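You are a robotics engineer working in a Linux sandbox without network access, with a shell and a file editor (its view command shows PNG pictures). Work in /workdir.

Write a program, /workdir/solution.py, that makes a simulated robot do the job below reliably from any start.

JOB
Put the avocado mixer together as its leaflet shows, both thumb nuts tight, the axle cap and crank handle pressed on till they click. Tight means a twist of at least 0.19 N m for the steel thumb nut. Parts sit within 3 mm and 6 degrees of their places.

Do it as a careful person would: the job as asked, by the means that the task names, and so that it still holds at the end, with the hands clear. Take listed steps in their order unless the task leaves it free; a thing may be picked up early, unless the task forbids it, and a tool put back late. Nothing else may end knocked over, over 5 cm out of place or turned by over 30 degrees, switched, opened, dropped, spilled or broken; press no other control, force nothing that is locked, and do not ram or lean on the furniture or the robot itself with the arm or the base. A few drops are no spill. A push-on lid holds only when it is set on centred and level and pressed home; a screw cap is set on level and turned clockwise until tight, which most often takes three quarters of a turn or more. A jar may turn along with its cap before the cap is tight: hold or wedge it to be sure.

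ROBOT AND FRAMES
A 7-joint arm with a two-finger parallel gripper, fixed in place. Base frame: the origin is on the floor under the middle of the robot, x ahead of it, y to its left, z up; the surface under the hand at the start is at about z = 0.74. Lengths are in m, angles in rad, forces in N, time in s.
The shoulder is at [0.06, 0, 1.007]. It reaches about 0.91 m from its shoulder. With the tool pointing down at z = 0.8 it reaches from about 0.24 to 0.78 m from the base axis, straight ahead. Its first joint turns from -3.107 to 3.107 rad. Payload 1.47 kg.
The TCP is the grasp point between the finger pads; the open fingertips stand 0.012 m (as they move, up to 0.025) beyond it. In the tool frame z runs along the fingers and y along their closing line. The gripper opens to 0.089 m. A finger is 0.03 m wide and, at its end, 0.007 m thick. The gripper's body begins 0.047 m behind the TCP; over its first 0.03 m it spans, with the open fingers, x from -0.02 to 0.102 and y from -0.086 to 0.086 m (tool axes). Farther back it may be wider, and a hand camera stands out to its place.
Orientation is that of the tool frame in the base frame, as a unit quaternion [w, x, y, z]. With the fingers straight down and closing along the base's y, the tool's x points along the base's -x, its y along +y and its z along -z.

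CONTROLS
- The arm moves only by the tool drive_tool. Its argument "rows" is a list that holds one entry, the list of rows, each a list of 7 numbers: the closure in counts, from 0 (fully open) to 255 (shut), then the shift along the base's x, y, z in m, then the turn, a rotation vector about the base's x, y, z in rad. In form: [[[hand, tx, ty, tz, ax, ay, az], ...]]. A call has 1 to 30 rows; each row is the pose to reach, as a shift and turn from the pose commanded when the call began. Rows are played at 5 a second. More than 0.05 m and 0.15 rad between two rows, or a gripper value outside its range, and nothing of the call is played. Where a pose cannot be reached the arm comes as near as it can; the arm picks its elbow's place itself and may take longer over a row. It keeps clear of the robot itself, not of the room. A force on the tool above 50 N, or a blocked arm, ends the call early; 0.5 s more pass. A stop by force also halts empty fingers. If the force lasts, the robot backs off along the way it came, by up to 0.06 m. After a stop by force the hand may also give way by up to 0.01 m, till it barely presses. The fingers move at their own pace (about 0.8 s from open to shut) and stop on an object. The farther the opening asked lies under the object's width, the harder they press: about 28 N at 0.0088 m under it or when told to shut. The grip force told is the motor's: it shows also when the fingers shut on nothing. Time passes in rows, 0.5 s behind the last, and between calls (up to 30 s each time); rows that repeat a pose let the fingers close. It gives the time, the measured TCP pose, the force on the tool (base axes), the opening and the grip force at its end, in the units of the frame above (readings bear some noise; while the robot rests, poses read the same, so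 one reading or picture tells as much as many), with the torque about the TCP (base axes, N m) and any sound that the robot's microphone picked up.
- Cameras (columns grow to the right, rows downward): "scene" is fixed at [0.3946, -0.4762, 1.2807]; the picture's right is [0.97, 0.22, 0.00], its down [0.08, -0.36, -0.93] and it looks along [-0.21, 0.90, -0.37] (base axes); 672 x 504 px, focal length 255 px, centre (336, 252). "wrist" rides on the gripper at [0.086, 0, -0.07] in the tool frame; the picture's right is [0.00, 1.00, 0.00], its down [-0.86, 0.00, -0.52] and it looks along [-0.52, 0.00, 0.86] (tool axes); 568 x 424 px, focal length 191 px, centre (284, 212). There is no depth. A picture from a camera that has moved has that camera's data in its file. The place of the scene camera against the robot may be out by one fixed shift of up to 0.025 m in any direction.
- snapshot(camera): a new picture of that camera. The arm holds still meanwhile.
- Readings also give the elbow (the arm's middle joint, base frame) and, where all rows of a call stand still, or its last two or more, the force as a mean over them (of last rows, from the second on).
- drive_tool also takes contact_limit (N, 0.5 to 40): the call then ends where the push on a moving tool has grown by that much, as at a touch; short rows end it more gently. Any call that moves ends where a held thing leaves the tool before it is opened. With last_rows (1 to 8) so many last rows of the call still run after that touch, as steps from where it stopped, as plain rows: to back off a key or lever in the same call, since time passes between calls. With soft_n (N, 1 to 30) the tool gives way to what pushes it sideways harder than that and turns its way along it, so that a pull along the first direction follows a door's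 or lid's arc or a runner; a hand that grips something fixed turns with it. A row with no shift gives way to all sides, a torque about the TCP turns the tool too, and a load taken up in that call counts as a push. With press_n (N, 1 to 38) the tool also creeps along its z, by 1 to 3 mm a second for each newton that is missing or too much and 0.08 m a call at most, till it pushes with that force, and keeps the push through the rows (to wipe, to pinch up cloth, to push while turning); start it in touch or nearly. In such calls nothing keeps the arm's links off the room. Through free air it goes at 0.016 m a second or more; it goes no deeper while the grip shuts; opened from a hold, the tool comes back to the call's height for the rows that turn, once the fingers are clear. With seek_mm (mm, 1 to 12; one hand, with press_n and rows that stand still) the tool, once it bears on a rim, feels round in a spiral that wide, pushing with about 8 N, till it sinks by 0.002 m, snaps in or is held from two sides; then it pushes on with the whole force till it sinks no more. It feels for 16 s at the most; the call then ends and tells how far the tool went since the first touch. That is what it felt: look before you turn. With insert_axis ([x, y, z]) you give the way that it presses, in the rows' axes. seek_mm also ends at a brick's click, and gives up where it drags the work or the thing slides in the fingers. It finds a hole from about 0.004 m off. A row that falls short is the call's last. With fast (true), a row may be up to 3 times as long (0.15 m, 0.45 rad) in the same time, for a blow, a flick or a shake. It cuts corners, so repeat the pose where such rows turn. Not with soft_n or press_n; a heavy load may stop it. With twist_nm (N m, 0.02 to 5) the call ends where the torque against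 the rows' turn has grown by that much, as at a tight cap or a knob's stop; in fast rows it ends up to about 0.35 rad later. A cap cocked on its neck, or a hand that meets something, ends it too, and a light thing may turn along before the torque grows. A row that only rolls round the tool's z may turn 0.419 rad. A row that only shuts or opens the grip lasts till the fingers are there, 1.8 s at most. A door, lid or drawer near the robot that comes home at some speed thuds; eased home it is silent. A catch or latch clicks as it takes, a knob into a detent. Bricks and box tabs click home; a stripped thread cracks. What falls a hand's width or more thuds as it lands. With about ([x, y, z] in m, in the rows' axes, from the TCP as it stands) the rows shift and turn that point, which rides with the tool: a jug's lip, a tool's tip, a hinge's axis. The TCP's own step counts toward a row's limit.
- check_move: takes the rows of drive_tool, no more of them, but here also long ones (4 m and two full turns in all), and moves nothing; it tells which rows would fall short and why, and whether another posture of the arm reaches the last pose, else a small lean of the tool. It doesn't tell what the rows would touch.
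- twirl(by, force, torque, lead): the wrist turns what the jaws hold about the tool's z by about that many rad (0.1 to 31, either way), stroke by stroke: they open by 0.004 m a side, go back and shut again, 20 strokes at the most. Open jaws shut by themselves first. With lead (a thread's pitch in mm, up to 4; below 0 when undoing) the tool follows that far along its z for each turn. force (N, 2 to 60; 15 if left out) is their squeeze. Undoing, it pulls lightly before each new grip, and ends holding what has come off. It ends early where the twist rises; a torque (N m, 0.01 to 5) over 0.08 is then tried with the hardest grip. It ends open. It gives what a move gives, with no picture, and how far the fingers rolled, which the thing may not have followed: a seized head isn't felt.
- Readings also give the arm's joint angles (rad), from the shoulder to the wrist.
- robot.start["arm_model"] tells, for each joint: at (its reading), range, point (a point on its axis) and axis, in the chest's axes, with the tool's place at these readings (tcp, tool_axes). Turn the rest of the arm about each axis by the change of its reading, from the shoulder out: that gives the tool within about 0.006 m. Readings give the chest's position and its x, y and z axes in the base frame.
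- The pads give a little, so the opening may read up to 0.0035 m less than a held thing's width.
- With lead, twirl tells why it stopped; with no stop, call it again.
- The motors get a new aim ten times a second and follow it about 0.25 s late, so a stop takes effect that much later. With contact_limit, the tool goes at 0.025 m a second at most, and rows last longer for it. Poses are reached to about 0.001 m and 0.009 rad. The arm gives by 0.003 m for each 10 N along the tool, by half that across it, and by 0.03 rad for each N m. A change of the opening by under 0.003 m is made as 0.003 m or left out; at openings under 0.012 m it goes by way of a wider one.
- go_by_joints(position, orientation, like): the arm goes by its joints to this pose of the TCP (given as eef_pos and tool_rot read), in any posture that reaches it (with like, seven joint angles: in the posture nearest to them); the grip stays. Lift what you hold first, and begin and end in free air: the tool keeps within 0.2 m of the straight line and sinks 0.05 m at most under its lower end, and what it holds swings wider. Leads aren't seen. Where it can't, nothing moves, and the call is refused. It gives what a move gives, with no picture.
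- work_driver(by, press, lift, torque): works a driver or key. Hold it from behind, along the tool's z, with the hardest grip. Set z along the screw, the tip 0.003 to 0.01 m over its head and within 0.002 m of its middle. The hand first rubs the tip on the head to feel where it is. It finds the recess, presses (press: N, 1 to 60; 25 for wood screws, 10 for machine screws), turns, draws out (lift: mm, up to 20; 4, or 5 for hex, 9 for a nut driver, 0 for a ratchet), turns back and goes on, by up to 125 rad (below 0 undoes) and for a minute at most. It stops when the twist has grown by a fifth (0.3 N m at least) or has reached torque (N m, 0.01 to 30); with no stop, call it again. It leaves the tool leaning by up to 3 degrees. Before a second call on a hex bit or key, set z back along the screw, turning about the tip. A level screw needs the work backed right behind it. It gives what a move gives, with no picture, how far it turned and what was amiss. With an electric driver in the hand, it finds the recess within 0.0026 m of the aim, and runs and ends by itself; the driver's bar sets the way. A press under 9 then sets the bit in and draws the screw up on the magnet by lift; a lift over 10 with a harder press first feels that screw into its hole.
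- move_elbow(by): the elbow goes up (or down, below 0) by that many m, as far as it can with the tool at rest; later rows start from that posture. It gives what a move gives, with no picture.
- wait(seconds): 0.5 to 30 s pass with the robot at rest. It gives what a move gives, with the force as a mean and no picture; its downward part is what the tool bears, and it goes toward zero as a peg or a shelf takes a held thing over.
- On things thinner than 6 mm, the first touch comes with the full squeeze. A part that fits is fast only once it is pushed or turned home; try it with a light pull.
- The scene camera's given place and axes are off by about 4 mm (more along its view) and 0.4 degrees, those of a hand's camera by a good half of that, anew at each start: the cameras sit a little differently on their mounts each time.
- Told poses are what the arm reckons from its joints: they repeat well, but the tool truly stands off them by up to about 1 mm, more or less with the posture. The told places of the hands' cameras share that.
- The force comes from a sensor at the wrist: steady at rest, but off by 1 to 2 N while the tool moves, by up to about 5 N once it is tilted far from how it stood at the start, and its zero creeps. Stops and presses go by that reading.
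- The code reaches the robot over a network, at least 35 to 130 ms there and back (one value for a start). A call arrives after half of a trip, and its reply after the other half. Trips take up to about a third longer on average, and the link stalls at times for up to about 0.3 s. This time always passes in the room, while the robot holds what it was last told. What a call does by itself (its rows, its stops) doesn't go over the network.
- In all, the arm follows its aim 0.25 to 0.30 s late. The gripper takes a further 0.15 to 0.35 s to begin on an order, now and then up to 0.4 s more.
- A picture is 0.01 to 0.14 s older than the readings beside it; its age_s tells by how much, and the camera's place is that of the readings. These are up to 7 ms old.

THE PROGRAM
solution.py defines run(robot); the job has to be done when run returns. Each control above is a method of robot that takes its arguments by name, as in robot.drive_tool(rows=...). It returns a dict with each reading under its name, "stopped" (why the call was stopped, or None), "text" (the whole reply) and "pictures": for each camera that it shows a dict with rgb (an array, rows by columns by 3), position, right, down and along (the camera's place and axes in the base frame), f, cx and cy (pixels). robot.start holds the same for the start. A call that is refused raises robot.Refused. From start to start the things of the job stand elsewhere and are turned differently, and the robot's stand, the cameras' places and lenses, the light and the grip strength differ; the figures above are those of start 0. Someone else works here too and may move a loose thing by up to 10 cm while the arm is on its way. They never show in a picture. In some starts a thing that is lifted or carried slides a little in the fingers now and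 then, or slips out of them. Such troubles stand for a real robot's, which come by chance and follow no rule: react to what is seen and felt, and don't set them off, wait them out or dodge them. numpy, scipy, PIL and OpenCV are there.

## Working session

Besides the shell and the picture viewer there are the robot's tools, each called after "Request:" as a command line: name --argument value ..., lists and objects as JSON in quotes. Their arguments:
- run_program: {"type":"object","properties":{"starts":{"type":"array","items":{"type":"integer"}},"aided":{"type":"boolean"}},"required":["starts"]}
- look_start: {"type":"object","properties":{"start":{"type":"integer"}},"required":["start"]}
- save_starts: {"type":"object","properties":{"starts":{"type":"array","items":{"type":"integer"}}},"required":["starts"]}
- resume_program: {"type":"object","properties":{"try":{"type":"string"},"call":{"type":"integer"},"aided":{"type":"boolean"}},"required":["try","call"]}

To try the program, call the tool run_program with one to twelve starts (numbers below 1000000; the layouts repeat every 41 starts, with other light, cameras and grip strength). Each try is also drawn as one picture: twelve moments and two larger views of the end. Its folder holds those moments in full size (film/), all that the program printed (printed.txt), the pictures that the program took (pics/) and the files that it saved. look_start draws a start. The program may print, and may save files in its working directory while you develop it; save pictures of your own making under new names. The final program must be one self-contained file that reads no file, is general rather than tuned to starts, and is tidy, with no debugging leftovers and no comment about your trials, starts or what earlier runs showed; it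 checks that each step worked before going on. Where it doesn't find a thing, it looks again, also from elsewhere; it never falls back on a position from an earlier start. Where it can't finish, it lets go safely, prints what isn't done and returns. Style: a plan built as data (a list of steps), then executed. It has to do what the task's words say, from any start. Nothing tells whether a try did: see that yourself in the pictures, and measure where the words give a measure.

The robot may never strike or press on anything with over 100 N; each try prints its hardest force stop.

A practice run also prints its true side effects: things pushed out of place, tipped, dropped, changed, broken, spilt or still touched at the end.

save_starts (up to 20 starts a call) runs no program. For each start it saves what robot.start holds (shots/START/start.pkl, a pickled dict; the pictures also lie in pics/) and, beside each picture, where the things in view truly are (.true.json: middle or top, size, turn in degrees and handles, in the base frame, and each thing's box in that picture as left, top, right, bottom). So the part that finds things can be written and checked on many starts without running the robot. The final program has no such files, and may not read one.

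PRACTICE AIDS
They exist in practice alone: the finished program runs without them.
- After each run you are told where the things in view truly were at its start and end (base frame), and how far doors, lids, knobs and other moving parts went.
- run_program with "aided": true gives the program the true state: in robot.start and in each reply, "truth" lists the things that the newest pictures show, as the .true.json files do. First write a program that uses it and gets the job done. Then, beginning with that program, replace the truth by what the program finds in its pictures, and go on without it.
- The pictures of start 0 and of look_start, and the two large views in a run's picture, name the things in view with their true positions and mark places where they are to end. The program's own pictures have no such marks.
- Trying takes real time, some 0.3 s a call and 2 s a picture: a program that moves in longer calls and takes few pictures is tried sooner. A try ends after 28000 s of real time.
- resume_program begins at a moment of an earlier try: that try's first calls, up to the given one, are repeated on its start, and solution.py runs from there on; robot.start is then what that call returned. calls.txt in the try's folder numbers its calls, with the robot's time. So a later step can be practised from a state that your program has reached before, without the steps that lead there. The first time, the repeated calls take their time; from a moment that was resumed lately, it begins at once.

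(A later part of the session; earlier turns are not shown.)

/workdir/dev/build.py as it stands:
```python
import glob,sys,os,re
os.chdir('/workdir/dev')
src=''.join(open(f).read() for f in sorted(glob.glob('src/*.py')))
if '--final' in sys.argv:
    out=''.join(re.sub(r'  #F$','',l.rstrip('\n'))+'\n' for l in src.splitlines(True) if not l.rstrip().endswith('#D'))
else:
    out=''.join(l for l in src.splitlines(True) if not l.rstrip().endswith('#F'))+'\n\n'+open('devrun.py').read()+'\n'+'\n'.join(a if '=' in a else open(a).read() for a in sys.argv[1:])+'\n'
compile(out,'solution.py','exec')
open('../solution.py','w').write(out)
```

```bash
cd /workdir/dev; cat src/10_base.py src/20_shapes.py src/25_parts.py
```

```text
"""Assembles the avocado mixer as its leaflet shows, guided by the hand camera and the wrist's force sensor."""
import copy
import functools
import itertools
from dataclasses import dataclass, field

import cv2
import numpy as np
from scipy.spatial.transform import Rotation

MM = 0.001
DEG = np.pi / 180
TABLE = 0.74
SHOULDER = np.array([0.06, 0.0, 1.007])
EX, EY, UP = np.eye(3)


# ---------------------------------------------------------------- geometry

def turn(vector):
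    return cv2.Rodrigues(np.asarray(vector, float))[0]


def turn_vector(matrix):
    return Rotation.from_matrix(matrix).as_rotvec()


def unit(vector):
    return vector / max(np.linalg.norm(vector), 1e-12)


def wrap(angle, period=2 * np.pi):
    return (angle + period / 2) % period - period / 2


def heading(angle):
    return np.array([np.cos(angle), np.sin(angle), 0.0])


def bearing(vector):
    return float(np.arctan2(vector[1], vector[0]))


def azimuth(point):
    return bearing(point - SHOULDER)


def radius(point):
    return float(np.hypot(*(point - SHOULDER)[:2]))


def flat(vector):
    return np.array([vector[0], vector[1], 0.0])


def at_height(point, z):
    return np.array([point[0], point[1], z])


def turn_between(a, b):
    """The smallest rotation that takes direction a to direction b."""
    axis = np.cross(a, b)
    if np.linalg.norm(axis) < 1e-9:
        axis = np.cross(a, EX if abs(a[0]) < 0.9 else EY) * 1e-9
    return turn(unit(axis) * np.arctan2(np.linalg.norm(axis), a @ b))


class Pose:
    """A place p and an orientation R."""

    def __init__(self, p=(0, 0, 0), R=None):
        self.p = np.array(p, float)
        self.R = np.eye(3) if R is None else np.array(R, float)

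    def __matmul__(self, other):
        return Pose(self.p + self.R @ other.p, self.R @ other.R)

    def __call__(self, points):
        return np.asarray(points, float) @ self.R.T + self.p

    def inverse(self):
        return Pose(-self.p @ self.R, self.R.T)

    def shifted(self, shift):
        return Pose(self.p + shift, self.R)

    def at(self, z):
        return Pose(at_height(self.p, z), self.R)

    def turned(self, vector, pivot=None):
        rotation = turn(vector)
        pivot = self.p if pivot is None else pivot
        return Pose(pivot + rotation @ (self.p - pivot), rotation @ self.R)

    def towards(self, other, share):
        return Pose(self.p + share * (other.p - self.p), turn(share * turn_vector(other.R @ self.R.T)) @ self.R)

    def angle_to(self, other):
        return float(np.linalg.norm(turn_vector(other.R @ self.R.T)))

    @property
    def axis(self):
        return self.R[:, 2]

    @property
    def yaw(self):
        return bearing(self.R[:, 0])

    @property
    def tilt(self):
        return float(np.arccos(np.clip(self.R[2, 2], -1, 1)))


def upright(point, yaw=0.0):
    return Pose(point, turn(UP * yaw))


def pointing_down(point, yaw, pitch=0.0):
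    """A tool pose with the camera's side towards yaw; a positive pitch raises the camera."""
    side = heading(yaw)
    return Pose(point, np.array([side, np.cross(-UP, side), -UP]).T @ turn(EY * pitch))


# ---------------------------------------------------------------- shapes (sizes in mm)

def circle(r, z, x=0.0, count=24):
    angles = np.arange(count) * 2 * np.pi / count
    return np.stack([x + r * np.cos(angles), r * np.sin(angles), np.full(count, z)], 1) * MM


def hexagon(across_flats, z):
    """Its flats face along x."""
    return circle(across_flats / np.sqrt(3), z, count=6) @ turn(UP * 30 * DEG).T


def rectangle(x0, x1, y0, y1, z):
    return np.array([[x0, y0, z], [x1, y0, z], [x1, y1, z], [x0, y1, z]]) * MM


@dataclass
class Block:
    """A convex solid between two rings of corners. Edges count with their weight in a fit."""
    low: np.ndarray
    high: np.ndarray
    weight: float = 1.0

    def __post_init__(self):
        self.round = len(self.low) > 8
        normals = np.cross(np.roll(self.low, -1, 0) - self.low, self.high - self.low)
        normals /= np.linalg.norm(normals, axis=1, keepdims=True)
        self.normals = np.vstack([normals, -UP, UP])
        self.offsets = np.r_[(normals * self.low).sum(1), -self.low[0, 2], self.high[0, 2]]

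    def hides(self, points, eye, margin):
        """Whether the block, grown by margin, lies between each point and the eye."""
        depth = self.offsets + margin - points @ self.normals.T
        rate = (eye - points) @ self.normals.T
        with np.errstate(divide="ignore", invalid="ignore"):
            crossing = depth / rate
        enter = np.where(rate < 0, crossing, 0.0).max(1).clip(0)
        leave = np.where(rate > 0, crossing, 1.0).min(1).clip(None, 1)
        return enter < leave

    def distance(self, points):
        """About how far each point lies outside the block."""
        return (points @ self.normals.T - self.offsets).max(1)

    def contour(self, eye):
        """The lines where a round block's wall turns away from the eye."""
        (a, ra), (b, rb) = [(ring.mean(0), np.linalg.norm(ring[0] - ring.mean(0))) for ring in (self.low, self.high)]
        ratio = (ra + (rb - ra) * (eye[2] - a[2]) / (b[2] - a[2])) / max(np.hypot(*(eye - a)[:2]), 1e-6)
        if abs(ratio) >= 1:
            return []
        sides = [heading(bearing(eye - a) + sign * np.arccos(ratio)) for sign in (1, -1)]
        return [(a + ra * side, b + rb * side) for side in sides]


def lathe(*profile, x=0.0, weight=1.0):
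    """Round blocks along a profile of (radius, height) points."""
    return [Block(circle(*a, x), circle(*b, x), weight) for a, b in zip(profile, profile[1:]) if b[1] > a[1]]


def box(x0, x1, y0, y1, z0, z1, weight=1.0):
    return [Block(rectangle(x0, x1, y0, y1, z0), rectangle(x0, x1, y0, y1, z1), weight)]


def hex_bar(across_flats, z0, z1, top=None):
    return [Block(hexagon(across_flats, z0), hexagon(top or across_flats, z1))]


def along_line(a, b, spacing):
    count = max(2, round(np.linalg.norm(b - a) / spacing))
    shares = (np.arange(count)[:, None] + 0.5) / count
    return a + shares * (b - a), np.tile(unit(b - a), (count, 1))


def along_ring(ring, spacing):
    if len(ring) <= 8:
        sides = [along_line(a, b, spacing) for a, b in zip(ring, np.roll(ring, -1, 0))]
        return tuple(np.vstack(column) for column in zip(*sides))
    centre = ring.mean(0)
    r = np.linalg.norm(ring[0] - centre)
    spokes = circle(1000, 0, count=max(16, round(2 * np.pi * r / spacing)))
    return centre + r * spokes, np.cross(UP, spokes)


class Shape:
    """A part as convex blocks, and the rims of its holes."""

    def __init__(self, blocks, rims=(), spacing=1.5):
        self.blocks, self.rims, self.spacing = blocks, list(rims), spacing * MM
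        rings = [(rim, 1.5) for rim in rims]
        for block in blocks:
            for ring in (block.low, block.high):
                if not any(ring.shape == known.shape and np.allclose(ring, known) for known, _ in rings):
                    rings.append((ring, block.weight))
        self.lines = [(*along_ring(ring, self.spacing), weight) for ring, weight in rings]
        self.lines += [(*along_line(a, b, self.spacing), block.weight)
                       for block in blocks if not block.round for a, b in zip(block.low, block.high)]
        self.corners = np.vstack([ring for block in blocks for ring in (block.low, block.high)])
        self.skin = np.vstack([self.corners] + [points[::3] for points, _, _ in self.lines])
        self.height = self.corners[:, 2].max()
        self.peak = self.corners[self.corners[:, 2] == self.height].mean(0)
        self.middle = (self.corners.min(0) + self.corners.max(0)) / 2
        self.size = np.linalg.norm(self.corners - self.middle, axis=1).max()
        self.tipping = np.arctan2(np.hypot(*blocks[0].low[:, :2].T).min(), self.middle[2])

    def hides(self, points, eye, margin):
        return np.any([block.hides(points, eye, margin) for block in self.blocks], 0)

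    def distance(self, points):
        return np.min([block.distance(points) for block in self.blocks], 0)

    def edges(self, eye):
        """Points, tangents and weights of the edges that the eye sees, all in the part's frame."""
        lines = self.lines + [(*along_line(a, b, self.spacing), block.weight)
                              for block in self.blocks if block.round for a, b in block.contour(eye)]
        points, tangents = (np.vstack([line[i] for line in lines]) for i in (0, 1))
        weights = np.concatenate([np.full(len(line[0]), line[2]) for line in lines])
        seen = (weights > 0) & ~self.hides(points, eye, -0.15 * MM)
        return points[seen], tangents[seen], weights[seen]


# ---------------------------------------------------------------- the parts (sizes in mm, origin under the middle)

POST = 100
RACK = 15
LEDGES = (10, RACK, 89, 124, 168)
ALL_ROUND, FLATS, SIDES, ENDS = tuple(range(0, 360, 15)), tuple(range(0, 360, 60)), (90, 270), (0, 180)
GUIDES = ("paddle", "gear deck", "short axle", "crank axle", "crank arm")
ON_TABLE = (3, 3, 0.001, 0.001, 0.001, 1.5)
ROUND, HEX, HALF, FULL = 0.0, 60 * DEG, 180 * DEG, 360 * DEG


@dataclass
class Grip:
    """Where the pads meet a part: along a line through the point at, from one z to another, and so far apart.
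    closings lists the directions (deg) in which they may close. wall is the slope (deg) of a thin wall that they pinch.
    All this holds in the part's axes, turned by the (roll, pitch) in deg of frame. doubt is the cost of an unsure grip."""
    span: tuple
    width: float
    closings: tuple = ALL_ROUND
    at: tuple = (0, 0)
    wall: float = 0
    frame: tuple = (0, 0)
    doubt: float = 0


@dataclass(eq=False)
class Part:
    """A thing on the table.

    period: the turn after which it looks the same.
    grips: how it is held for fitting; spare: other grips, to set it upright.
    rests: the (roll, pitch) in deg at which it can lie; unless it comes in a holder, it is picked up from the first.
    levels: the heights besides the table's at which it can lie, before it has been handled.
    bulk: the room that it takes, where that is more than its shape shows.
    home: the holder in which it comes, and its place there.
    seat: its place on the stand, once it is there; fast: it was felt to click or to get tight there.
    fit: how well its edges agreed with the pictures when it was last measured.
    doubted: a spot at which a last look did not show it; absent: spots where it was looked for in vain.
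    failed: tool poses in which it was grasped in vain."""
    name: str
    colour: str
    shape: Shape
    period: float
    grips: tuple = ()
    rests: tuple = ((0, 0),)
    spare: tuple = ()
    levels: tuple = (10,)
    bulk: Shape = None
    home: tuple = None
    pose: Pose = None
    seat: Pose = None
    handled: bool = False
    fast: bool = False
    fit: float = 0.0
    last_seen: np.ndarray = None
    doubted: np.ndarray = None
    absent: list = field(default_factory=list)
    failed: list = field(default_factory=list)

    def __post_init__(self):
        self.bulk = self.bulk or self.shape

    @property
    def middle(self):
        return self.pose(self.shape.middle)

    @property
    def top(self):
        return self.pose(self.shape.peak)

    @property
    def ledges(self):
        """The heights above the table at which it may lie now: once handled, it may have fallen on anything."""
        return TABLE + np.array(LEDGES if self.handled else self.levels) * MM

    def note_miss(self, tool):
        """Notes a grasp that failed. After two at one spot, what shows there is taken for something else."""
        self.failed.append(tool)
        if sum(np.linalg.norm(failed.p - tool.p) < 0.06 for failed in self.failed) % 2 == 0:
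            self.absent, self.pose = [self.middle], None


def stand_shape():
    posts = [lathe((7, 14.4), (7, 112), (4, 112), (4, 180), (2.8, 182), x=x, weight=0.5) for x in (-POST, POST)]
    return Shape(box(-115.3, 115.3, -59.5, 59.5, 0, 14.4) + posts[0] + posts[1], [circle(39.3, 14.4)], 3)


def bar_shape(half_width, height, holes):
    return Shape(box(-114, 114, -half_width, half_width, 0, height), [circle(r, height, x) for x, r in holes], 2)


def bored(blocks, outline, size):
    """A shape with a hole through it along z."""
    return Shape(blocks, [outline(size, 0), outline(size, blocks[-1].high[0, 2] / MM)], 1)


def wheel(r, z0, z1):
    return lathe((r, z0), (r, z1), weight=0.3)


def leaning(*pitches):
    return tuple((0, pitch) for pitch in pitches)


def by_ends(length, width):
    """The grips on the two ends of a round part that lies on its side: straight, or from corner to corner."""
    return [Grip((-4, 8), np.abs(heading(skew * DEG)) @ (length, width, 0), (skew, skew + 180), (length / 2, 0),
                 frame=(0, -90), doubt=3 * bool(skew)) for skew in (0, 30, -30, 60, -60)]


def across(span, width, *places):
    """The grips across a bar at these places along it."""
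    return [Grip(span, width, SIDES, (x, 0)) for x in places]


def make_parts():
    board = Shape(box(-100, 100, -62, 62, 0, 10), spacing=3)
    pins = [box(x - r, x + r, y - r, y + r, 10, 28)[0]
            for x, y, r in ((58, 33, 3), (-80, -31, 3), (14, -29, 3), (72, -29, 3), (-36, -34, 8), (-32, 27, 3))]
    bowl = Shape(lathe((39, 0), (56, 38), (58, 76)), [circle(55.1, 76)], 3)
    rim = [Grip((53, 76), 4.5, (angle, angle + 180), 54.3 * heading(angle * DEG)[:2], 3) for angle in ALL_ROUND]
    paddle = Shape(lathe((8.2, 0), (8.2, 58), (4.8, 58), (4.8, 118)) + box(-46, 46, -2.6, 2.6, 46, 50.5)
                   + box(-32, 32, -2.6, 2.6, 1, 5, weight=0.5)
                   + hex_bar(8.66, 118, 137) + hex_bar(8.66, 137, 140, 5.5))
    guard = Shape(lathe((13, 0), (13, 23)), [circle(6.1, 23), circle(6.1, 0), circle(60, 8)])
    deck = bar_shape(22, 12, [(-POST, 4.4), (0, 8.3), (32, 4.2), (64, 4.2), (POST, 4.4)])
    plate = bar_shape(17, 6, [(-POST, 4.4), (32, 4.6), (64, 5.5), (POST, 4.4)])
    bushing = bored(lathe((8, 0), (8, 10), (11, 10), (11, 18)), circle, 5.1)
    short_axle = Shape(lathe((3, 0), (4, 1), (4, 52), (3, 53)), [], 1)
    crank_axle = Shape(lathe((4, 0), (4, 10)) + hex_bar(8.66, 10, 80) + lathe((3, 80), (3, 90), (2.2, 91)), [], 1)
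    small = bored(wheel(10.3, 0, 8) + lathe((8, 8), (8, 21)), hexagon, 9.1)
    double = bored(lathe((8, 0), (8, 8)) + wheel(22.3, 8, 16) + wheel(10.3, 16, 26) + lathe((8, 26), (8, 36.5)), circle, 4.1)
    drive = bored(lathe((8, 0), (8, 18)) + wheel(22.3, 18, 26) + lathe((8, 26), (8, 36.5)), hexagon, 9.1)
    sleeve = bored(lathe((8.5, 0), (8.5, 38)), circle, 5.06)
    nut = bored(lathe((8.9, 0), (8.9, 4.5), (13, 4.5), (13, 13.3)), circle, 4.1)
    crank = Shape(lathe((10, 0), (10, 26)) + box(5, 61.4, -7.4, 7.4, 18.5, 25.3)
                  + lathe((3.9, 25.3), (3.9, 40.5), (2.9, 42), x=52, weight=0.5), [hexagon(9, 26), hexagon(9, 0)], 1)
    handle = Shape(lathe((9.9, 0), (12.8, 34), (8.7, 40)), [circle(4.1, 0)], 1)
    cap = Shape(lathe((9, 0), (9, 12.7), (7.15, 15.4)), [circle(3.1, 0)], 1)
    parts = [
        Part("stand", "green", stand_shape(), HALF, levels=()),
        Part("peg board", "wood", board, HALF, levels=(), bulk=Shape(board.blocks + pins)),
        Part("gear deck", "green", deck, FULL, across((2, 12), 44, 0, -35, 35, -70, 70),
             spare=across((2, 12), 44, -100, 100), levels=(RACK,)),
        Part("top plate", "steel", plate, FULL, across((-2, 6), 34, 0, -35, -70),
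             spare=across((-2, 6), 34, 35, 70, -100, 100), levels=(RACK,)),
        Part("bowl", "cream", bowl, ROUND, rim, levels=()),
        Part("splash guard", "green", guard, ROUND, [Grip((10.5, 23), 26)],
             bulk=Shape(guard.blocks + lathe((60, 0), (60, 9)))),
        Part("axle block", "wood", Shape(box(-42, 42, -18, 18, 0, 15), spacing=2), HALF, levels=()),
        Part("paddle", "steel", paddle, HALF, [Grip((120, 137), 8.66, FLATS), Grip((85, 105), 9.6, doubt=4)], ((92, 0), (0, 0)),
             home=("peg board", (-32, 27, 10))),
        Part("crank axle", "steel", crank_axle, HEX, [Grip((60, 80), 8.66, FLATS), Grip((55, 75), 9.5, doubt=4)], leaning(90, 0),
             home=("axle block", (24, 0, 6))),
        Part("short axle", "steel", short_axle, ROUND, [Grip((33, 52), 8)], leaning(90, 0),
             home=("axle block", (-24, 0, 6))),
        Part("double gear", "yellow", double, ROUND, [Grip((27.5, 36.5), 16)], leaning(0, 31, 50, 123, 180),
             [Grip((8, 16), 44.6)]),
        Part("drive gear", "blue", drive, HEX, [Grip((27.5, 36.5), 16)], leaning(0, 30, 53, 143, 180),
             [Grip((18, 26), 44.6)]),
        Part("crank arm", "black", crank, FULL, across((8, 26), 20, 0),
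             ((0, 19), (0, 0), (90, 0), (-90, 0), (180, -17)),
             [Grip((16, 26), 71.4, ENDS, (25.7, 0)), Grip((-6, 6), 6.8, SIDES, (28, -21.9), frame=(-90, 0)),
              Grip((0, 14), 20, ENDS)]),
        Part("handle", "brown", handle, ROUND, [Grip((25, 37), 25.6)], leaning(0, 85, 180), by_ends(40, 23)),
        Part("cap", "red", cap, ROUND, [Grip((2.5, 12.7), 18)], leaning(0, 90, 180), by_ends(15.4, 17)),
        Part("small gear", "red", small, HEX, [Grip((10, 21), 16)], leaning(0, 95, 180),
             [Grip((0, 8), 20.6), *by_ends(21, 18)]),
        Part("bushing", "yellow", bushing, ROUND, [Grip((11.5, 18), 22)], leaning(0, 85, 180),
             [Grip((10, 18), 22), *by_ends(18, 19)]),
        Part("first sleeve", "black", sleeve, ROUND, [Grip((22, 38), 17)], leaning(0, 90), by_ends(38, 17)),
        Part("second sleeve", "black", sleeve, ROUND, [Grip((22, 38), 17)], leaning(0, 90), by_ends(38, 17)),
        Part("first nut", "steel", nut, ROUND, [Grip((3.5, 13.3), 26)], leaning(0, 90, 180), by_ends(13.3, 23)),
        Part("second nut", "steel", nut, ROUND, [Grip((3.5, 13.3), 26)], leaning(0, 90, 180), by_ends(13.3, 23)),
    ]
    return {part.name: part for part in parts}
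```

```bash
cd /workdir/dev; grep -c "STOP=10" ../solution.py; tail -3 ../solution.py
```

```text
0
    print('t=%.0f calls=%d cpu=%.0f mem=%dM'%(DEV['t'],DEV['calls'],time.process_time(),resource.getrusage(0).ru_maxrss/1024))
```

Request:
run_program --starts '[24,10,11,4]'

```text
start 24: the program ran to its end; ended at 1451 s after 818 calls; force stops 0; side effects: none; picture: runs/038_start24/film.png
truly, at the start (base frame, m): mixer stand middle [0.593, 0.514, 0.831], turned -127.0 degrees; mixer bowl middle [0.505, 0.688, 0.778], turned -132.0 degrees; splash guard middle [0.676, 0.366, 0.751], turned -53.0 degrees; mashing paddle middle [0.296, 0.557, 0.82], turned -43.0 degrees; gear deck middle [0.489, 0.339, 0.761], turned -40.0 degrees; top plate middle [0.442, 0.281, 0.758], turned -40.0 degrees; short axle middle [0.634, 0.251, 0.772], turned -45.0 degrees; crank axle middle [0.668, 0.217, 0.791], turned -45.0 degrees; brass bushing middle [0.287, 0.365, 0.749], turned 169.0 degrees; small gear middle [0.237, 0.417, 0.75], turned 132.0 degrees; double gear middle [0.425, 0.558, 0.758], turned -43.0 degrees; drive gear middle [0.19, 0.632, 0.758], turned -51.0 degrees; spacer sleeve middle [0.538, 0.122, 0.759], turned 87.0 degrees; spacer sleeve middle [0.633, 0.143, 0.759], turned 57.0 degrees; crank arm middle [0.22, 0.521, 0.761], turned -152.0 degrees; steel thumb nut middle [0.675, 0.088, 0.747], turned 149.0 degrees
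truly, at the end (base frame, m): mixer stand middle [0.535, 0.43, 0.831], turned -45.0 degrees; mixer bowl middle [0.535, 0.43, 0.788], turned -106.0 degrees; splash guard middle [0.535, 0.43, 0.831], turned -7.0 degrees; gear deck middle [0.535, 0.43, 0.858], turned -45.0 degrees; top plate middle [0.535, 0.43, 0.905], turned -45.0 degrees; double gear middle [0.557, 0.408, 0.882], turned 143.0 degrees; drive gear middle [0.58, 0.385, 0.882], turned -102.0 degrees; spacer sleeve middle [0.464, 0.5, 0.883], turned 117.0 degrees; crank arm middle [0.56, 0.404, 0.928], turned 137.0 degrees; steel thumb nut middle [0.607, 0.36, 0.914], turned 60.0 degrees; steel thumb nut middle [0.464, 0.5, 0.914], turned 74.0 degrees; axle cap middle [0.579, 0.386, 0.943], turned 26.0 degrees; crank handle middle [0.54, 0.422, 0.952], turned -46.0 degrees; plate rest middle [0.465, 0.309, 0.747], turned -40.0 degrees; axle holder middle [0.651, 0.234, 0.748], turned -45.0 degrees; peg board middle [0.302, 0.513, 0.754], turned -43.0 degrees
[crank arm c705]   TROUBLE there is no way to take it to its place
t=1451 calls=818 cpu=110 mem=325M
The mixer is put together.

start 10: the program ran to its end; ended at 1172 s after 682 calls; force stops 0; side effects: none; picture: runs/038_start10/film.png
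truly, at the start (base frame, m): mixer stand middle [0.552, 0.486, 0.831], turned -46.0 degrees; mixer bowl middle [0.423, 0.629, 0.778], turned -134.0 degrees; splash guard middle [0.724, 0.305, 0.751], turned -164.0 degrees; mashing paddle middle [0.219, 0.626, 0.82], turned -37.0 degrees; gear deck middle [0.446, 0.4, 0.761], turned -30.0 degrees; top plate middle [0.409, 0.335, 0.758], turned -30.0 degrees; short axle middle [0.503, 0.194, 0.772], turned -16.0 degrees; crank axle middle [0.55, 0.18, 0.791], turned -16.0 degrees; brass bushing middle [0.645, 0.199, 0.749], turned 127.0 degrees; small gear middle [0.345, 0.292, 0.75], turned 42.0 degrees; double gear middle [0.32, 0.551, 0.768], turned -123.0 degrees; drive gear middle [0.232, 0.327, 0.758], turned -78.0 degrees; spacer sleeve middle [0.755, 0.161, 0.759], turned 16.0 degrees; spacer sleeve middle [0.632, 0.045, 0.759], turned 105.0 degrees; crank arm middle [0.181, 0.451, 0.755], turned 167.0 degrees; steel thumb nut middle [0.593, 0.117, 0.747], turned -1.0 degrees
truly, at the end (base frame, m): mixer stand middle [0.503, 0.478, 0.831], turned -34.0 degrees; mixer bowl middle [0.504, 0.478, 0.788], turned -90.0 degrees; splash guard middle [0.503, 0.478, 0.831], turned -161.0 degrees; gear deck middle [0.504, 0.479, 0.858], turned -34.0 degrees; top plate middle [0.504, 0.478, 0.905], turned -34.0 degrees; double gear middle [0.53, 0.461, 0.882], turned 172.0 degrees; drive gear middle [0.556, 0.443, 0.882], turned -94.0 degrees; spacer sleeve middle [0.42, 0.534, 0.883], turned 57.0 degrees; crank arm middle [0.533, 0.457, 0.928], turned 147.0 degrees; steel thumb nut middle [0.42, 0.534, 0.914], turned -3.0 degrees; steel thumb nut middle [0.586, 0.422, 0.914], turned 45.0 degrees; axle cap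 middle [0.554, 0.443, 0.943], turned 56.0 degrees; crank handle middle [0.51, 0.472, 0.952], turned 121.0 degrees; plate rest middle [0.427, 0.367, 0.747], turned -30.0 degrees; axle holder middle [0.526, 0.187, 0.748], turned -16.0 degrees
t=1172 calls=682 cpu=62 mem=277M
The mixer is put together.

start 11: the program ran to its end; ended at 1448 s after 872 calls; force stops 0; side effects: none; picture: runs/038_start11/film.png
truly, at the start (base frame, m): mixer stand middle [0.582, 0.463, 0.831], turned -162.0 degrees; mixer bowl middle [0.384, 0.615, 0.778], turned 128.0 degrees; splash guard middle [0.739, 0.204, 0.751], turned 51.0 degrees; mashing paddle middle [0.255, 0.477, 0.82], turned -45.0 degrees; gear deck middle [0.445, 0.272, 0.761], turned -44.0 degrees; top plate middle [0.394, 0.219, 0.758], turned -44.0 degrees; short axle middle [0.593, 0.118, 0.772], turned -37.0 degrees; crank axle middle [0.632, 0.09, 0.791], turned -37.0 degrees; brass bushing middle [0.707, -0.036, 0.749], turned 7.0 degrees; small gear middle [0.279, 0.534, 0.749], turned 130.0 degrees; double gear middle [0.165, 0.378, 0.758], turned 175.0 degrees; drive gear middle [0.226, 0.315, 0.758], turned -24.0 degrees; spacer sleeve middle [0.475, 0.026, 0.759], turned -4.0 degrees; spacer sleeve middle [0.42, 0.082, 0.759], turned 170.0 degrees; crank arm middle [0.364, 0.456, 0.759], turned 9.0 degrees; steel thumb nut middle [0.872, 0.147, 0.747], turned -146.0 degrees
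truly, at the end (base frame, m): mixer stand middle [0.521, 0.369, 0.831], turned 157.0 degrees; mixer bowl middle [0.521, 0.37, 0.788], turned 61.0 degrees; splash guard middle [0.521, 0.37, 0.831], turned 73.0 degrees; mashing paddle middle [0.521, 0.37, 0.824], turned -22.0 degrees; gear deck middle [0.521, 0.369, 0.858], turned -23.0 degrees; top plate middle [0.521, 0.369, 0.905], turned -23.0 degrees; small gear middle [0.521, 0.37, 0.882], turned 38.0 degrees; double gear middle [0.551, 0.357, 0.882], turned 108.0 degrees; drive gear middle [0.58, 0.345, 0.882], turned -84.0 degrees; spacer sleeve middle [0.429, 0.408, 0.883], turned 48.0 degrees; spacer sleeve middle [0.613, 0.331, 0.883], turned 150.0 degrees; crank arm middle [0.555, 0.354, 0.928], turned 157.0 degrees; steel thumb nut middle [0.613, 0.331, 0.914], turned -78.0 degrees; steel thumb nut middle [0.428, 0.407, 0.914], turned -130.0 degrees; axle cap middle [0.579, 0.344, 0.943], turned 57.0 degrees; crank handle middle [0.53, 0.365, 0.952], turned 160.0 degrees
[top plate c413]   TROUBLE it slipped out of the fingers
[crank arm c752]   TROUBLE it does not sit in its place
t=1448 calls=872 cpu=80 mem=277M
The mixer is put together.

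start 4: the program ran to its end; ended at 1357 s after 792 calls; force stops 0; side effects: none; picture: runs/038_start4/film.png
truly, at the start (base frame, m): mixer stand middle [0.596, 0.408, 0.831], turned -129.0 degrees; mixer bowl middle [0.519, 0.596, 0.778], turned -86.0 degrees; splash guard middle [0.797, 0.124, 0.751], turned 159.0 degrees; mashing paddle middle [0.266, 0.458, 0.82], turned -50.0 degrees; gear deck middle [0.462, 0.061, 0.746], turned 139.0 degrees; top plate middle [0.429, 0.221, 0.758], turned -43.0 degrees; crank axle middle [0.671, 0.18, 0.791], turned -55.0 degrees; brass bushing middle [0.37, 0.18, 0.749], turned 166.0 degrees; small gear middle [0.187, 0.416, 0.76], turned 31.0 degrees; double gear middle [0.367, 0.383, 0.768], turned -131.0 degrees; drive gear middle [0.3, 0.322, 0.768], turned 27.0 degrees; spacer sleeve middle [0.734, -0.014, 0.759], turned 124.0 degrees; spacer sleeve middle [0.606, 0.094, 0.759], turned 63.0 degrees; crank arm middle [0.14, 0.38, 0.755], turned 126.0 degrees; steel thumb nut middle [0.733, 0.258, 0.747], turned -167.0 degrees; steel thumb nut middle [0.594, 0.044, 0.747], turned -117.0 degrees
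truly, at the end (base frame, m): mixer stand middle [0.538, 0.392, 0.831], turned -65.0 degrees; mixer bowl middle [0.538, 0.392, 0.788], turned -93.0 degrees; splash guard middle [0.538, 0.393, 0.831], turned -173.0 degrees; mashing paddle middle [0.538, 0.392, 0.824], turned -63.0 degrees; gear deck middle [0.538, 0.392, 0.858], turned -65.0 degrees; top plate middle [0.538, 0.392, 0.905], turned -65.0 degrees; double gear middle [0.551, 0.363, 0.882], turned -91.0 degrees; drive gear middle [0.565, 0.334, 0.882], turned -6.0 degrees; spacer sleeve middle [0.495, 0.483, 0.883], turned 108.0 degrees; crank arm middle [0.554, 0.36, 0.928], turned 113.0 degrees; steel thumb nut middle [0.581, 0.301, 0.914], turned -53.0 degrees; steel thumb nut middle [0.495, 0.482, 0.914], turned -76.0 degrees; axle cap middle [0.564, 0.336, 0.943], turned 59.0 degrees; crank handle middle [0.543, 0.385, 0.951], turned -47.0 degrees; plate rest middle [0.454, 0.247, 0.747], turned -43.0 degrees; peg board middle [0.267, 0.413, 0.754], turned -50.0 degrees
t=1357 calls=792 cpu=71 mem=282M
The mixer is put together.
```

```bash
cd /workdir/dev; cp -r src /tmp/src_c10; python build.py --final; sed -n '/^# -* .*pictures\|^# -* .*vision/,$p' ../solution.py | head -0; cat src/30_vision.py src/35_finder.py
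```

```text
# ---------------------------------------------------------------- pictures and fitting

def ramp(values, none, full):
    return np.clip((values - none) / (full - none), 0, 1)


def colour_maps(rgb):
    """How much each pixel looks like each of the colours that matter, with the blue table as the standard."""
    r, g, b = np.log(rgb + 6).transpose(2, 0, 1)
    x, y, light = r - g, b - g, np.maximum(np.maximum(r, g), b)
    bluish = (x - y < -0.28) & (x - y > -0.7) & (y > 0.1) & (b > np.log(80))
    if bluish.mean() > 0.02:
        x, y = x - np.median(x[bluish]) - 0.2, y - np.median(y[bluish]) + 0.27
    light = light - (np.median(light[bluish]) if bluish.mean() > 0.02 else np.log(160))
    warm = x - y
    green = ramp(x, -0.08, -0.18) * ramp(y, 0.12, 0.03)
    plain = ramp(warm, -0.34, -0.22) * (1 - green)
    maps = {
        "table": ramp(warm, -0.22, -0.32) * ramp(warm, -0.78, -0.66) * ramp(light, -0.85, -0.6) * ramp(y, 0.06, 0.14),
        "green": green,
        "blue": ramp(warm, -0.62, -0.8),
        "yellow": ramp(y, -0.2, -0.4) * ramp(x, -0.15, -0.05) * ramp(x, 0.5, 0.35),
        "red": ramp(x, 0.2, 0.45) * ramp(y, -0.3, -0.1),
        "brown": ramp(x, 0.03, 0.15) * ramp(x, 0.9, 0.6) * ramp(y, -0.45, -0.3) * ramp(light, 0.05, -0.15),
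        "black": ramp(light - 1.2 * warm, 0.05, -0.2) * ramp(light, -0.1, -0.25) * ramp(np.abs(warm + 0.27), 0.38, 0.25),
        "steel": plain * ramp(warm, 0.15, 0.06) * ramp(light, -0.7, -0.45),
        "cream": plain * ramp(warm, 0.45, 0.3) * ramp(light, -0.5, -0.25),
        "wood": ramp(warm, -0.02, 0.1) * ramp(warm, 0.75, 0.55) * ramp(light, -0.6, -0.35) * (1 - green),
    }
    return {name: (255 * share).astype(np.uint8) for name, share in maps.items()}


class View:
    """A picture with its camera's pose (x right, y down, z ahead) and the things that may hide others in it."""

    def __init__(self, picture, correction=Pose(), screens=()):
        self.told = Pose(picture["position"], np.array([picture[key] for key in ("right", "down", "along")]).T)
        self.told.R = Rotation.from_matrix(self.told.R).as_matrix()
        self.pose = self.told @ correction
        self.f = picture["f"]
        self.centre = np.array([picture["cx"], picture["cy"]]) - 0.5
        self.smooth = cv2.GaussianBlur(np.asarray(picture["rgb"])[..., :3].astype(np.float32), (0, 0), 0.6)
        self.colours = colour_maps(self.smooth)
        self.clear = 1 - self.outline(screens)
        self.clear[[0, -1]] = self.clear[:, [0, -1]] = 0

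    def pixels(self, points):
        local = (points - self.pose.p) @ self.pose.R
        return self.centre + self.f * local[..., :2] / np.maximum(local[..., 2:], 1e-3)

    def outline(self, things):
        """The pixels that these shapes cover in their poses."""
        mask = np.zeros(self.smooth.shape[:2], np.uint8)
        for shape, pose in things:
            for block in shape.blocks:
                corners = self.pixels(pose(np.vstack([block.low, block.high]))).clip(-2000, 2000)
                cv2.fillConvexPoly(mask, cv2.convexHull(np.round(16 * corners).astype(np.int32)), 1, shift=4)
        return mask

    def past(self, things):
        """The view without the pixels that these things cover."""
        view = copy.copy(self)
        view.clear = self.clear & (1 - cv2.dilate(self.outline(things), disc(1)))
        return view

    def sample(self, pixels, image=None):
        image = self.smooth if image is None else image
        rows = np.asarray(pixels, np.float32).reshape(len(pixels), -1, 2)
        values = cv2.remap(image, rows, None, cv2.INTER_LINEAR, borderMode=cv2.BORDER_REPLICATE)
        return values.reshape(pixels.shape[:-1] + image.shape[2:])

    def open_to(self, points, others=()):
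        """Whether each point lies in the picture with nothing known in front of it."""
        seen = self.sample(self.pixels(points), self.clear) > 0
        for shape, pose in others:
            back = pose.inverse()
            seen &= ~shape.hides(back(points), back(self.pose.p), 0.3 * MM)
        return seen

    def edges(self, shape, pose, others=()):
        """A shape's visible edge points (its own frame), their normals in the picture and their weights."""
        points, tangents, weights = shape.edges(pose.inverse()(self.pose.p))
        if not len(points):
            return points, points[:, :2], weights
        world = pose(points)
        steps = self.pixels(world + 0.1 * MM * tangents @ pose.R.T) - self.pixels(world)
        lengths = np.linalg.norm(steps, axis=1)
        weights = weights * np.minimum(1, lengths * shape.spacing / (0.1 * MM) / 1.5)
        seen = self.open_to(world, others) & (lengths > 1e-3)
        return points[seen], (steps[seen] / lengths[seen, None])[:, ::-1] * (1, -1), weights[seen]

    def contrast(self, pixels, normals):
        """How clearly an edge with these normals passes through these pixels, from 0 to 1."""
        along = normals[..., ::-1] * (1, -1)
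        across, lengthwise = (np.linalg.norm(self.sample(pixels + step) - self.sample(pixels - step), axis=-1)
                              for step in (0.8 * normals, 0.8 * along))
        strength = np.maximum(across - lengthwise, 0)
        return strength / (strength + 18)

    def nearest_edges(self, pixels, normals, reach):
        """The distance along each normal to the likeliest edge, and how much it can be trusted."""
        offsets = np.arange(-reach - 1, reach + 1.01, 0.5)
        line = pixels[:, None] + offsets[:, None] * normals[:, None]
        along = 0.8 * (normals[:, ::-1] * (1, -1))[:, None]
        profile = (self.sample(line) + self.sample(line + along) + self.sample(line - along)) / 3
        slope = np.linalg.norm(profile[:, 2:] - profile[:, :-2], axis=-1)
        before, middle, after = slope[:, :-2], slope[:, 1:-1], slope[:, 2:]
        worth = np.sqrt(middle) * np.exp(-0.5 * (offsets[2:-2] / (0.7 * reach)) ** 2)
        best = np.argmax(np.where((middle >= before) & (middle > after), worth, 0), 1)
        before, middle, after = (row[np.arange(len(best)), best] for row in (before, middle, after))
        peak = (middle >= before) & (middle > after)
        fine = 0.25 * (before - after) / np.minimum(before - 2 * middle + after, -1e-6)
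        return offsets[2:-2][best] + fine.clip(-0.25, 0.25), peak * middle ** 2 / (middle ** 2 + 12 ** 2)


def agreement(shape, pose, views, others=(), shifts=None):
    """How well a shape's edges lie on those of the pictures, for the pose or for each shift of it."""
    moves = np.zeros((1, 3)) if shifts is None else shifts
    total, count = np.zeros(len(moves)), 1e-9
    for view in views:
        points, normals, weights = view.edges(shape, pose, others)
        if len(points):
            total += view.contrast(view.pixels(pose(points) + moves[:, None]), normals) @ weights
            count += weights.sum()
    return total[0] / count if shifts is None else total / count


def pulls(view, shape, pose, others, reach):
    """For each visible edge point: its place, the pixels it gains per metre, the pixels it lacks, and its weight."""
    points, normals, weights = view.edges(shape, pose, others)
    world = pose(points)
    if not len(points):
        return world, world, weights, weights
    pixels = view.pixels(world)
    gaps, trust = view.nearest_edges(pixels, normals, reach)
    rates = np.stack([((view.pixels(world + 1e-5 * e) - pixels) * normals).sum(1) / 1e-5 for e in np.eye(3)], 1)
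    return world, rates, gaps, trust * weights


def robust_step(equations, gone, reach):
    """The step that closes the gaps, held back towards the first guess and heedless of strays."""
    rows, gaps, trust = (np.concatenate(column) for column in zip(*equations))
    step = np.zeros(len(gone))
    for _ in range(4):
        weights = trust / (1 + ((gaps - rows @ step) / (0.35 * reach)) ** 2)
        step = np.linalg.solve(rows.T * weights @ rows + np.eye(len(gone)), rows.T @ (weights * gaps) - gone)
    return step


def refine(shape, pose, views, spread, others=(), pivot=None, axes=np.eye(3), reaches=(4, 3, 2, 1.5, 1.5)):
    """Pulls a pose onto the pictures' edges. spread: how far it may shift along (mm) and turn about (deg) the axes."""
    pivot = shape.middle if pivot is None else pivot
    basis = np.kron(np.eye(2), axes) * spread * np.repeat([MM, DEG], 3)
    gone = np.zeros(6)
    for reach in reaches:
        centre = pose(pivot)
        equations = []
        for view in views:
            world, rates, gaps, trust = pulls(view, shape, pose, others, reach)
            equations.append((np.hstack([rates, np.cross(world - centre, rates)]) @ basis, gaps, trust))
        step = robust_step(equations, gone, reach)
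        gone += step
        move = basis @ step
        pose = pose.turned(move[3:], centre).shifted(move[:3])
    return pose


def calibrate(things, views):
    """The camera's offset from its told place, by things whose poses are known roughly.
    things lists (shape, pose, spread), with the spread as in refine."""
    spreads = np.concatenate([np.repeat([2.5 * MM, 0.004], 3)] + [spread * np.repeat([MM, DEG], 3) for *_, spread in things])
    poses, gone = [pose for _, pose, _ in things], np.zeros(len(spreads))
    for reach in (6, 5, 4, 3, 2, 2, 1.5, 1.5):
        equations = []
        for view, (k, (shape, *_)) in itertools.product(views, enumerate(things)):
            world, rates, gaps, trust = pulls(view, shape, poses[k], (), reach)
            rows = np.zeros((len(world), len(spreads)))
            rows[:, :6] = np.hstack([-rates @ view.pose.R, -np.cross(world - view.pose.p, rates) @ view.pose.R])
            rows[:, 6 * k + 6:6 * k + 12] = np.hstack([rates, np.cross(world - poses[k].p, rates)])
            equations.append((rows * spreads, gaps, trust))
        step = robust_step(equations, gone, reach)
        gone += step
        poses = [pose.turned(move[3:]).shifted(move[:3]) for pose, move in zip(poses, (step * spreads).reshape(-1, 6)[1:])]
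        correction = Pose((gone * spreads)[:3], turn((gone * spreads)[3:6]))
        for view in views:
            view.pose = view.told @ correction
    return correction


def grid(reach, step, first=EX, second=EY):
    """Shifts on a square grid within a circle."""
    ticks = np.arange(-int(reach / step), int(reach / step) + 1) * step
    a, b = (part.ravel() for part in np.meshgrid(ticks, ticks))
    inside = np.hypot(a, b) <= reach + 1e-9
    return a[inside, None] * first + b[inside, None] * second


def slide(shape, poses, views, shifts, others=()):
    """The best of these poses under all these shifts."""
    scores = np.array([agreement(shape, pose, views, others, shifts) for pose in poses])
    i, j = np.unravel_index(np.argmax(scores), scores.shape)
    return poses[i].shifted(shifts[j])


# ---------------------------------------------------------------- finding parts

class Chart:
    """A square grid of cells over the table; the first index runs along x."""

    def __init__(self, centre, reach, step):
        self.step, self.side = step, 2 * int(reach / step) + 1
        self.corner = flat(centre) - step * (self.side // 2) * (EX + EY)

    def cells(self, points):
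        return np.round((points[..., :2] - self.corner[:2]) / self.step).clip(0, self.side - 1).astype(np.int32)

    def places(self):
        ticks = np.arange(self.side, dtype=np.float32) * self.step
        return self.corner.astype(np.float32) + np.stack(np.meshgrid(ticks, ticks, 0, indexing="ij"), -1)[:, :, 0]

    def around(self, centre, reach):
        mask = np.zeros((self.side, self.side), np.uint8)
        return cv2.circle(mask, self.cells(centre)[::-1].tolist(), round(reach / self.step), 1, -1) > 0

    def read(self, layer, points):
        cells = self.cells(points)
        return layer[cells[..., 0], cells[..., 1]]

    def project(self, view, image, z):
        """An image of a view as it falls on the level z."""
        lens = np.array([[view.f, 0, view.centre[0]], [0, view.f, view.centre[1]], [0, 0, 1]])
        plane = np.array([EY * self.step, EX * self.step, at_height(self.corner, z) - view.pose.p]).T
        return cv2.warpPerspective(image, lens @ view.pose.R.T @ plane, (self.side, self.side),
                                   flags=cv2.INTER_LINEAR | cv2.WARP_INVERSE_MAP)

    def nearness(self, view):
        """A weight for each cell that grows with the size at which the view shows it."""
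        rays = self.places() + (UP * TABLE - view.pose.p).astype(np.float32)
        return (rays @ view.pose.axis.astype(np.float32) > 0) / np.square(rays).sum(-1)

    def shares(self, views, colour, levels):
        """For each level, how much the views that see a cell show that colour there."""
        sums = np.zeros((len(levels), self.side, self.side, 2), np.float32)
        for view in views:
            weight = self.nearness(view)[..., None]
            image = np.dstack([view.colours[colour] * view.clear, 255 * view.clear])
            for layer, z in zip(sums, levels):
                layer += weight * self.project(view, image, z)
        return sums[..., 0] / (sums[..., 1] + 1e-3)


WORLD = Chart(SHOULDER, 0.98, 2 * MM)


def probes(shape, rotation, step):
    """For a shape that lies so turned on the level zero: its pose, points inside it and points just beside it."""
    corners = shape.corners @ rotation.T
    low, high = corners.min(0), corners.max(0)
    ticks = [np.arange(low[i] - 3 * step, high[i] + 3 * step, step / 2) for i in (0, 1)]
    levels = low[2] + np.arange(1, np.clip(round((high[2] - low[2]) / step), 1, 14) + 1) * step - step / 2
    lattice = np.stack(np.meshgrid(*ticks, levels, indexing="ij"), -1)
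    distance = shape.distance(lattice.reshape(-1, 3) @ rotation).reshape(lattice.shape[:-1])
    beside = (distance > 0.8 * step) & (distance < 2.2 * step) & (distance.min(2, keepdims=True) > 0.8 * step)
    inside = lattice[distance < max(-0.3 * step, distance.min() / 2)]
    anchor = at_height(inside[np.argmin(np.linalg.norm(inside - np.median(inside, 0), axis=1))], low[2])
    chance = np.random.default_rng(0)
    return Pose(-anchor, rotation), *(chance.permutation(points)[:60] - anchor for points in (inside, lattice[beside]))


def guesses(part, views, centre, reach, levels):
    """Rough poses of a part within reach of a point, the likeliest first, by where the views show its colour.
    levels holds, for each height at which it may rest, the cells of the world where it may."""
    step = float(np.clip(part.shape.size / 14, 2 * MM if reach < 0.05 else 3 * MM, 6 * MM))
    layouts = [probes(part.shape, lying(*rest), step) for rest in part.rests]
    everything = np.vstack([points for _, *both in layouts for points in both])
    chart = Chart(centre, reach + np.hypot(*everything[:, :2].T).max() + 3 * step, step)
    depth = int((everything[:, 2].max() + max(levels) - min(levels)) / step) + 2
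    volume = chart.shares(views, part.colour, min(levels) + step * (np.arange(depth) + 0.5))
    places = chart.places()
    searched = {level: chart.around(centre, reach) & WORLD.read(cells, places) for level, cells in levels.items()}
    found = []
    for (rest, inside, beside), level in itertools.product(layouts, levels):
        lift = round((level - min(levels)) / step)
        axial = inside[np.argmin(np.hypot(*inside[:, :2].T))]
        cells = np.flatnonzero(searched[level] & (volume[lift + int(axial[2] / step)] > 0.25))
        spots = places.reshape(-1, 3)[cells]
        span = FULL if 0.1 < rest.tilt < 3 else part.period if part.period > HEX else 1e-3
        for yaw in np.arange(0, span if len(cells) else 0, min(20 * DEG, 2 * step / part.shape.size)):
            scores = 0
            for sign, points in ((1, inside), (-1, beside)):
                i, j, k = np.round(points @ turn(UP * yaw).T / step - (0, 0, 0.5)).astype(int).T
                scores += sign * volume.ravel()[cells[:, None] + ((k + lift) * chart.side + i) * chart.side + j].mean(1)
            for _ in range(5):
                best = np.argmax(scores)
                found.append((float(scores[best]), upright(at_height(spots[best], level), yaw) @ rest))
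                scores[np.linalg.norm(spots - spots[best], axis=1) < 0.02] = -1
    return sorted((entry for entry in found if entry[0] > 0.1), key=lambda entry: -entry[0])


def alike(part, a, b, distance, angle):
    """Whether two poses of a part are about the same, its symmetry aside."""
    between = a.inverse() @ b
    return (np.linalg.norm(a(part.shape.middle) - b(part.shape.middle)) < distance and between.tilt < angle
            and (part.period <= HEX or abs(wrap(between.yaw, part.period)) < angle))


def distinct(part, ranked, spots):
    """The best guesses at so many spots, with two at the most for each way of lying there."""
    groups = []
    for score, pose in ranked:
        group = next((group for group in groups if alike(part, pose, group[0], 0.9 * part.shape.size + 5 * MM, FULL)), None)
        if group is None and len(groups) < spots and score > min(0.5, 5 / spots) * ranked[0][0]:
            groups.append([pose])
        elif group and score > 0.3 * ranked[0][0]:
            kin = [other for other in group if np.allclose(other.R[2], pose.R[2])]
            if len(kin) < 2 and not any(alike(part, pose, other, 0.4 * part.shape.size, 50 * DEG) for other in kin):
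                group.append(pose)
    return [pose for group in groups for pose in group]


def best_views(views, point, count):
    seeing = [view for view in views if view.open_to(point[None])[0]]
    return sorted(seeing, key=lambda view: np.linalg.norm(view.pose.p - point))[:count]


def colour_shares(part, pose, views, inward=None, outward=5 * MM):
    """The shares of the part's colour and of the table's that the views show within its outline, or in a band that far
    inward of it, and those in a band outward of it."""
    sums = np.full((2, 3), 1e-9)
    for view in views:
        inside, scale = view.outline([(part.shape, pose)]), view.f / np.linalg.norm(pose.p - view.pose.p)
        core = cv2.erode(inside, disc(max(1, round(inward * scale)))) if inward else 0
        around = cv2.dilate(inside, disc(max(1, round(outward * scale))))
        for row, mask in zip(sums, (inside - core, around - inside)):
            shown = (mask & view.clear) > 0
            row += view.colours[part.colour][shown].sum(), view.colours["table"][shown].sum(), 255 * shown.sum()
    return sums[:, :2] / sums[:, 2:]


def filling(part, pose, views):
    """How much more of the part's colour, and less of the table's, the views show within its outline than round it.
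    A fallen steel part has to stand out on all sides, as the edge of any pale thing would pass for it."""
    inside, around = colour_shares(part, pose, views)
    own, table = inside - around
    doubt = around[0] if part.handled and part.colour == "steel" and not is_bar(part) else 0
    return float(np.sqrt(max(own, 0) * (0.35 + 0.65 * max(-table, 0))) * (1 - doubt))


def likeness(part, pose, views, others):
    """How well a pose fits the views in edges and colour; parts are more often found the way they come."""
    usual = abs(pose.tilt - np.hypot(*part.rests[0]) * DEG) < 10 * DEG
    return agreement(part.shape, pose, views, others) * filling(part, pose, views) * (1 if usual else 0.93)


def close_likeness(part, pose, views, others):
    """A sharper likeness for near views, in which a round part's colour ends at its outline. Parts hardly come upside down."""
    own = np.subtract(*colour_shares(part, pose, views, 3 * MM, 3 * MM))[0] if part.period <= HEX else 1
    return likeness(part, pose, views, others) * max(own, 0.05) * (0.45 if pose.tilt > 110 * DEG and not part.handled else 1)


def standing_fit(part, place, views):
    """The likeness of a part that stands in a holder at about that place."""
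    chosen = best_views(views, place.p, 4)
    return likeness(part, slide(part.shape, [place], chosen, grid(3 * MM, 1 * MM)), chosen, ()) if chosen else 0


def is_bar(part):
    return part.period == FULL and part.shape.size > 0.1


def settle(part, pose, views, others):
    """Pulls a rough pose of a resting part onto the edges."""
    lean = 8 if 0.1 < pose.tilt < 3 else 2 if part.period == FULL else 0.01
    spin = 12 if part.period > HEX or lean == 8 else 0.01
    reach = min(0.4 * part.shape.size, 0.4 * part.shape.height + 3 * MM, 32 * MM)
    if is_bar(part):
        pose = slide(part.shape, [pose], views, np.vstack([grid(6 * MM, 3 * MM) + x * MM * pose.R[:, 0] for x in range(-100, 101, 10)]), others)
    pose = slide(part.shape, [pose], views, grid(reach, min(reach / 4, 3 * MM)), others)
    return refine(part.shape, pose, views, (4, 4, min(lean, 1), lean, lean, spin), others, reaches=(4, 3, 2, 1.5))


def lying(roll, pitch):
    return turn(EY * pitch * DEG) @ turn(EX * roll * DEG)


def best_phase(part, pose, views, others):
    """Turns a hexagonal part to where its corners show, and slides or turns a bar to where its holes do."""
    if part.period == HEX:
        turns = [pose.turned(pose.axis * angle * DEG) for angle in range(-30, 30, 5)]
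        return slide(part.shape, turns, views, grid(0.6 * MM, 0.3 * MM), others)
    if is_bar(part):
        shifts = np.arange(-40, 40, 0.7)[:, None] * MM * pose.R[:, 0]
        return slide(part.shape, [pose, pose.turned(pose.axis * HALF)], views, shifts, others)
    return pose


def measure(part, pose, views, others, levels):
    """The exact pose of a resting part; one that seems to stand or lie flat is taken to do so."""
    shape, spin = part.shape, 5 if part.period else 0.01
    pose = refine(shape, pose, views, (2, 2, 2, 5, 5, spin), others, axes=pose.R)
    pose = best_phase(part, pose, views, others)
    pose = refine(shape, pose, views, (1, 1, 1, 3, 3, spin), others, axes=pose.R, reaches=(2, 1.5, 1.5))
    sideways = [np.hypot(*rest) for rest in part.rests if abs(np.hypot(*rest) - 90) < 3 and part.period < FULL]
    off = min((tilt * DEG - pose.tilt for tilt in (0, 180, *sideways)), key=abs)
    if abs(off) > 8 * DEG:
        return pose
    level = pose.turned(off * heading(bearing(pose.axis) + 90 * DEG), pose(shape.middle))
    lowest = level(shape.corners)[:, 2].min()
    level = level.shifted(UP * (min(levels, key=lambda z: abs(z - lowest)) - lowest))
    spin = spin if abs(level.axis[2]) > 0.5 else 5
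    level = refine(shape, level, views, (2, 2, 0.001, 0.001, 0.001, spin), others, reaches=(2, 1.5, 1.5))
    return level if agreement(shape, level, views, others) > 0.9 * agreement(shape, pose, views, others) else pose


def matches(part, views, centre, reach, levels, others, spots):
    """Poses of a part that fit the views, as (likeness, pose), the best first."""
    found = []
    for pose in distinct(part, guesses(part, views, centre, reach, levels), spots):
        chosen = best_views(views, pose(part.shape.middle), 3)
        if chosen:
            pose = settle(part, pose, chosen, nearby(others, pose.p))
            found.append((likeness(part, pose, chosen, nearby(others, pose.p)), pose))
    return sorted(found, key=lambda entry: -entry[0])


def nearby(things, point):
    return [(shape, pose) for shape, pose in things if np.linalg.norm(pose(shape.middle) - point) < shape.size + 0.06]
```

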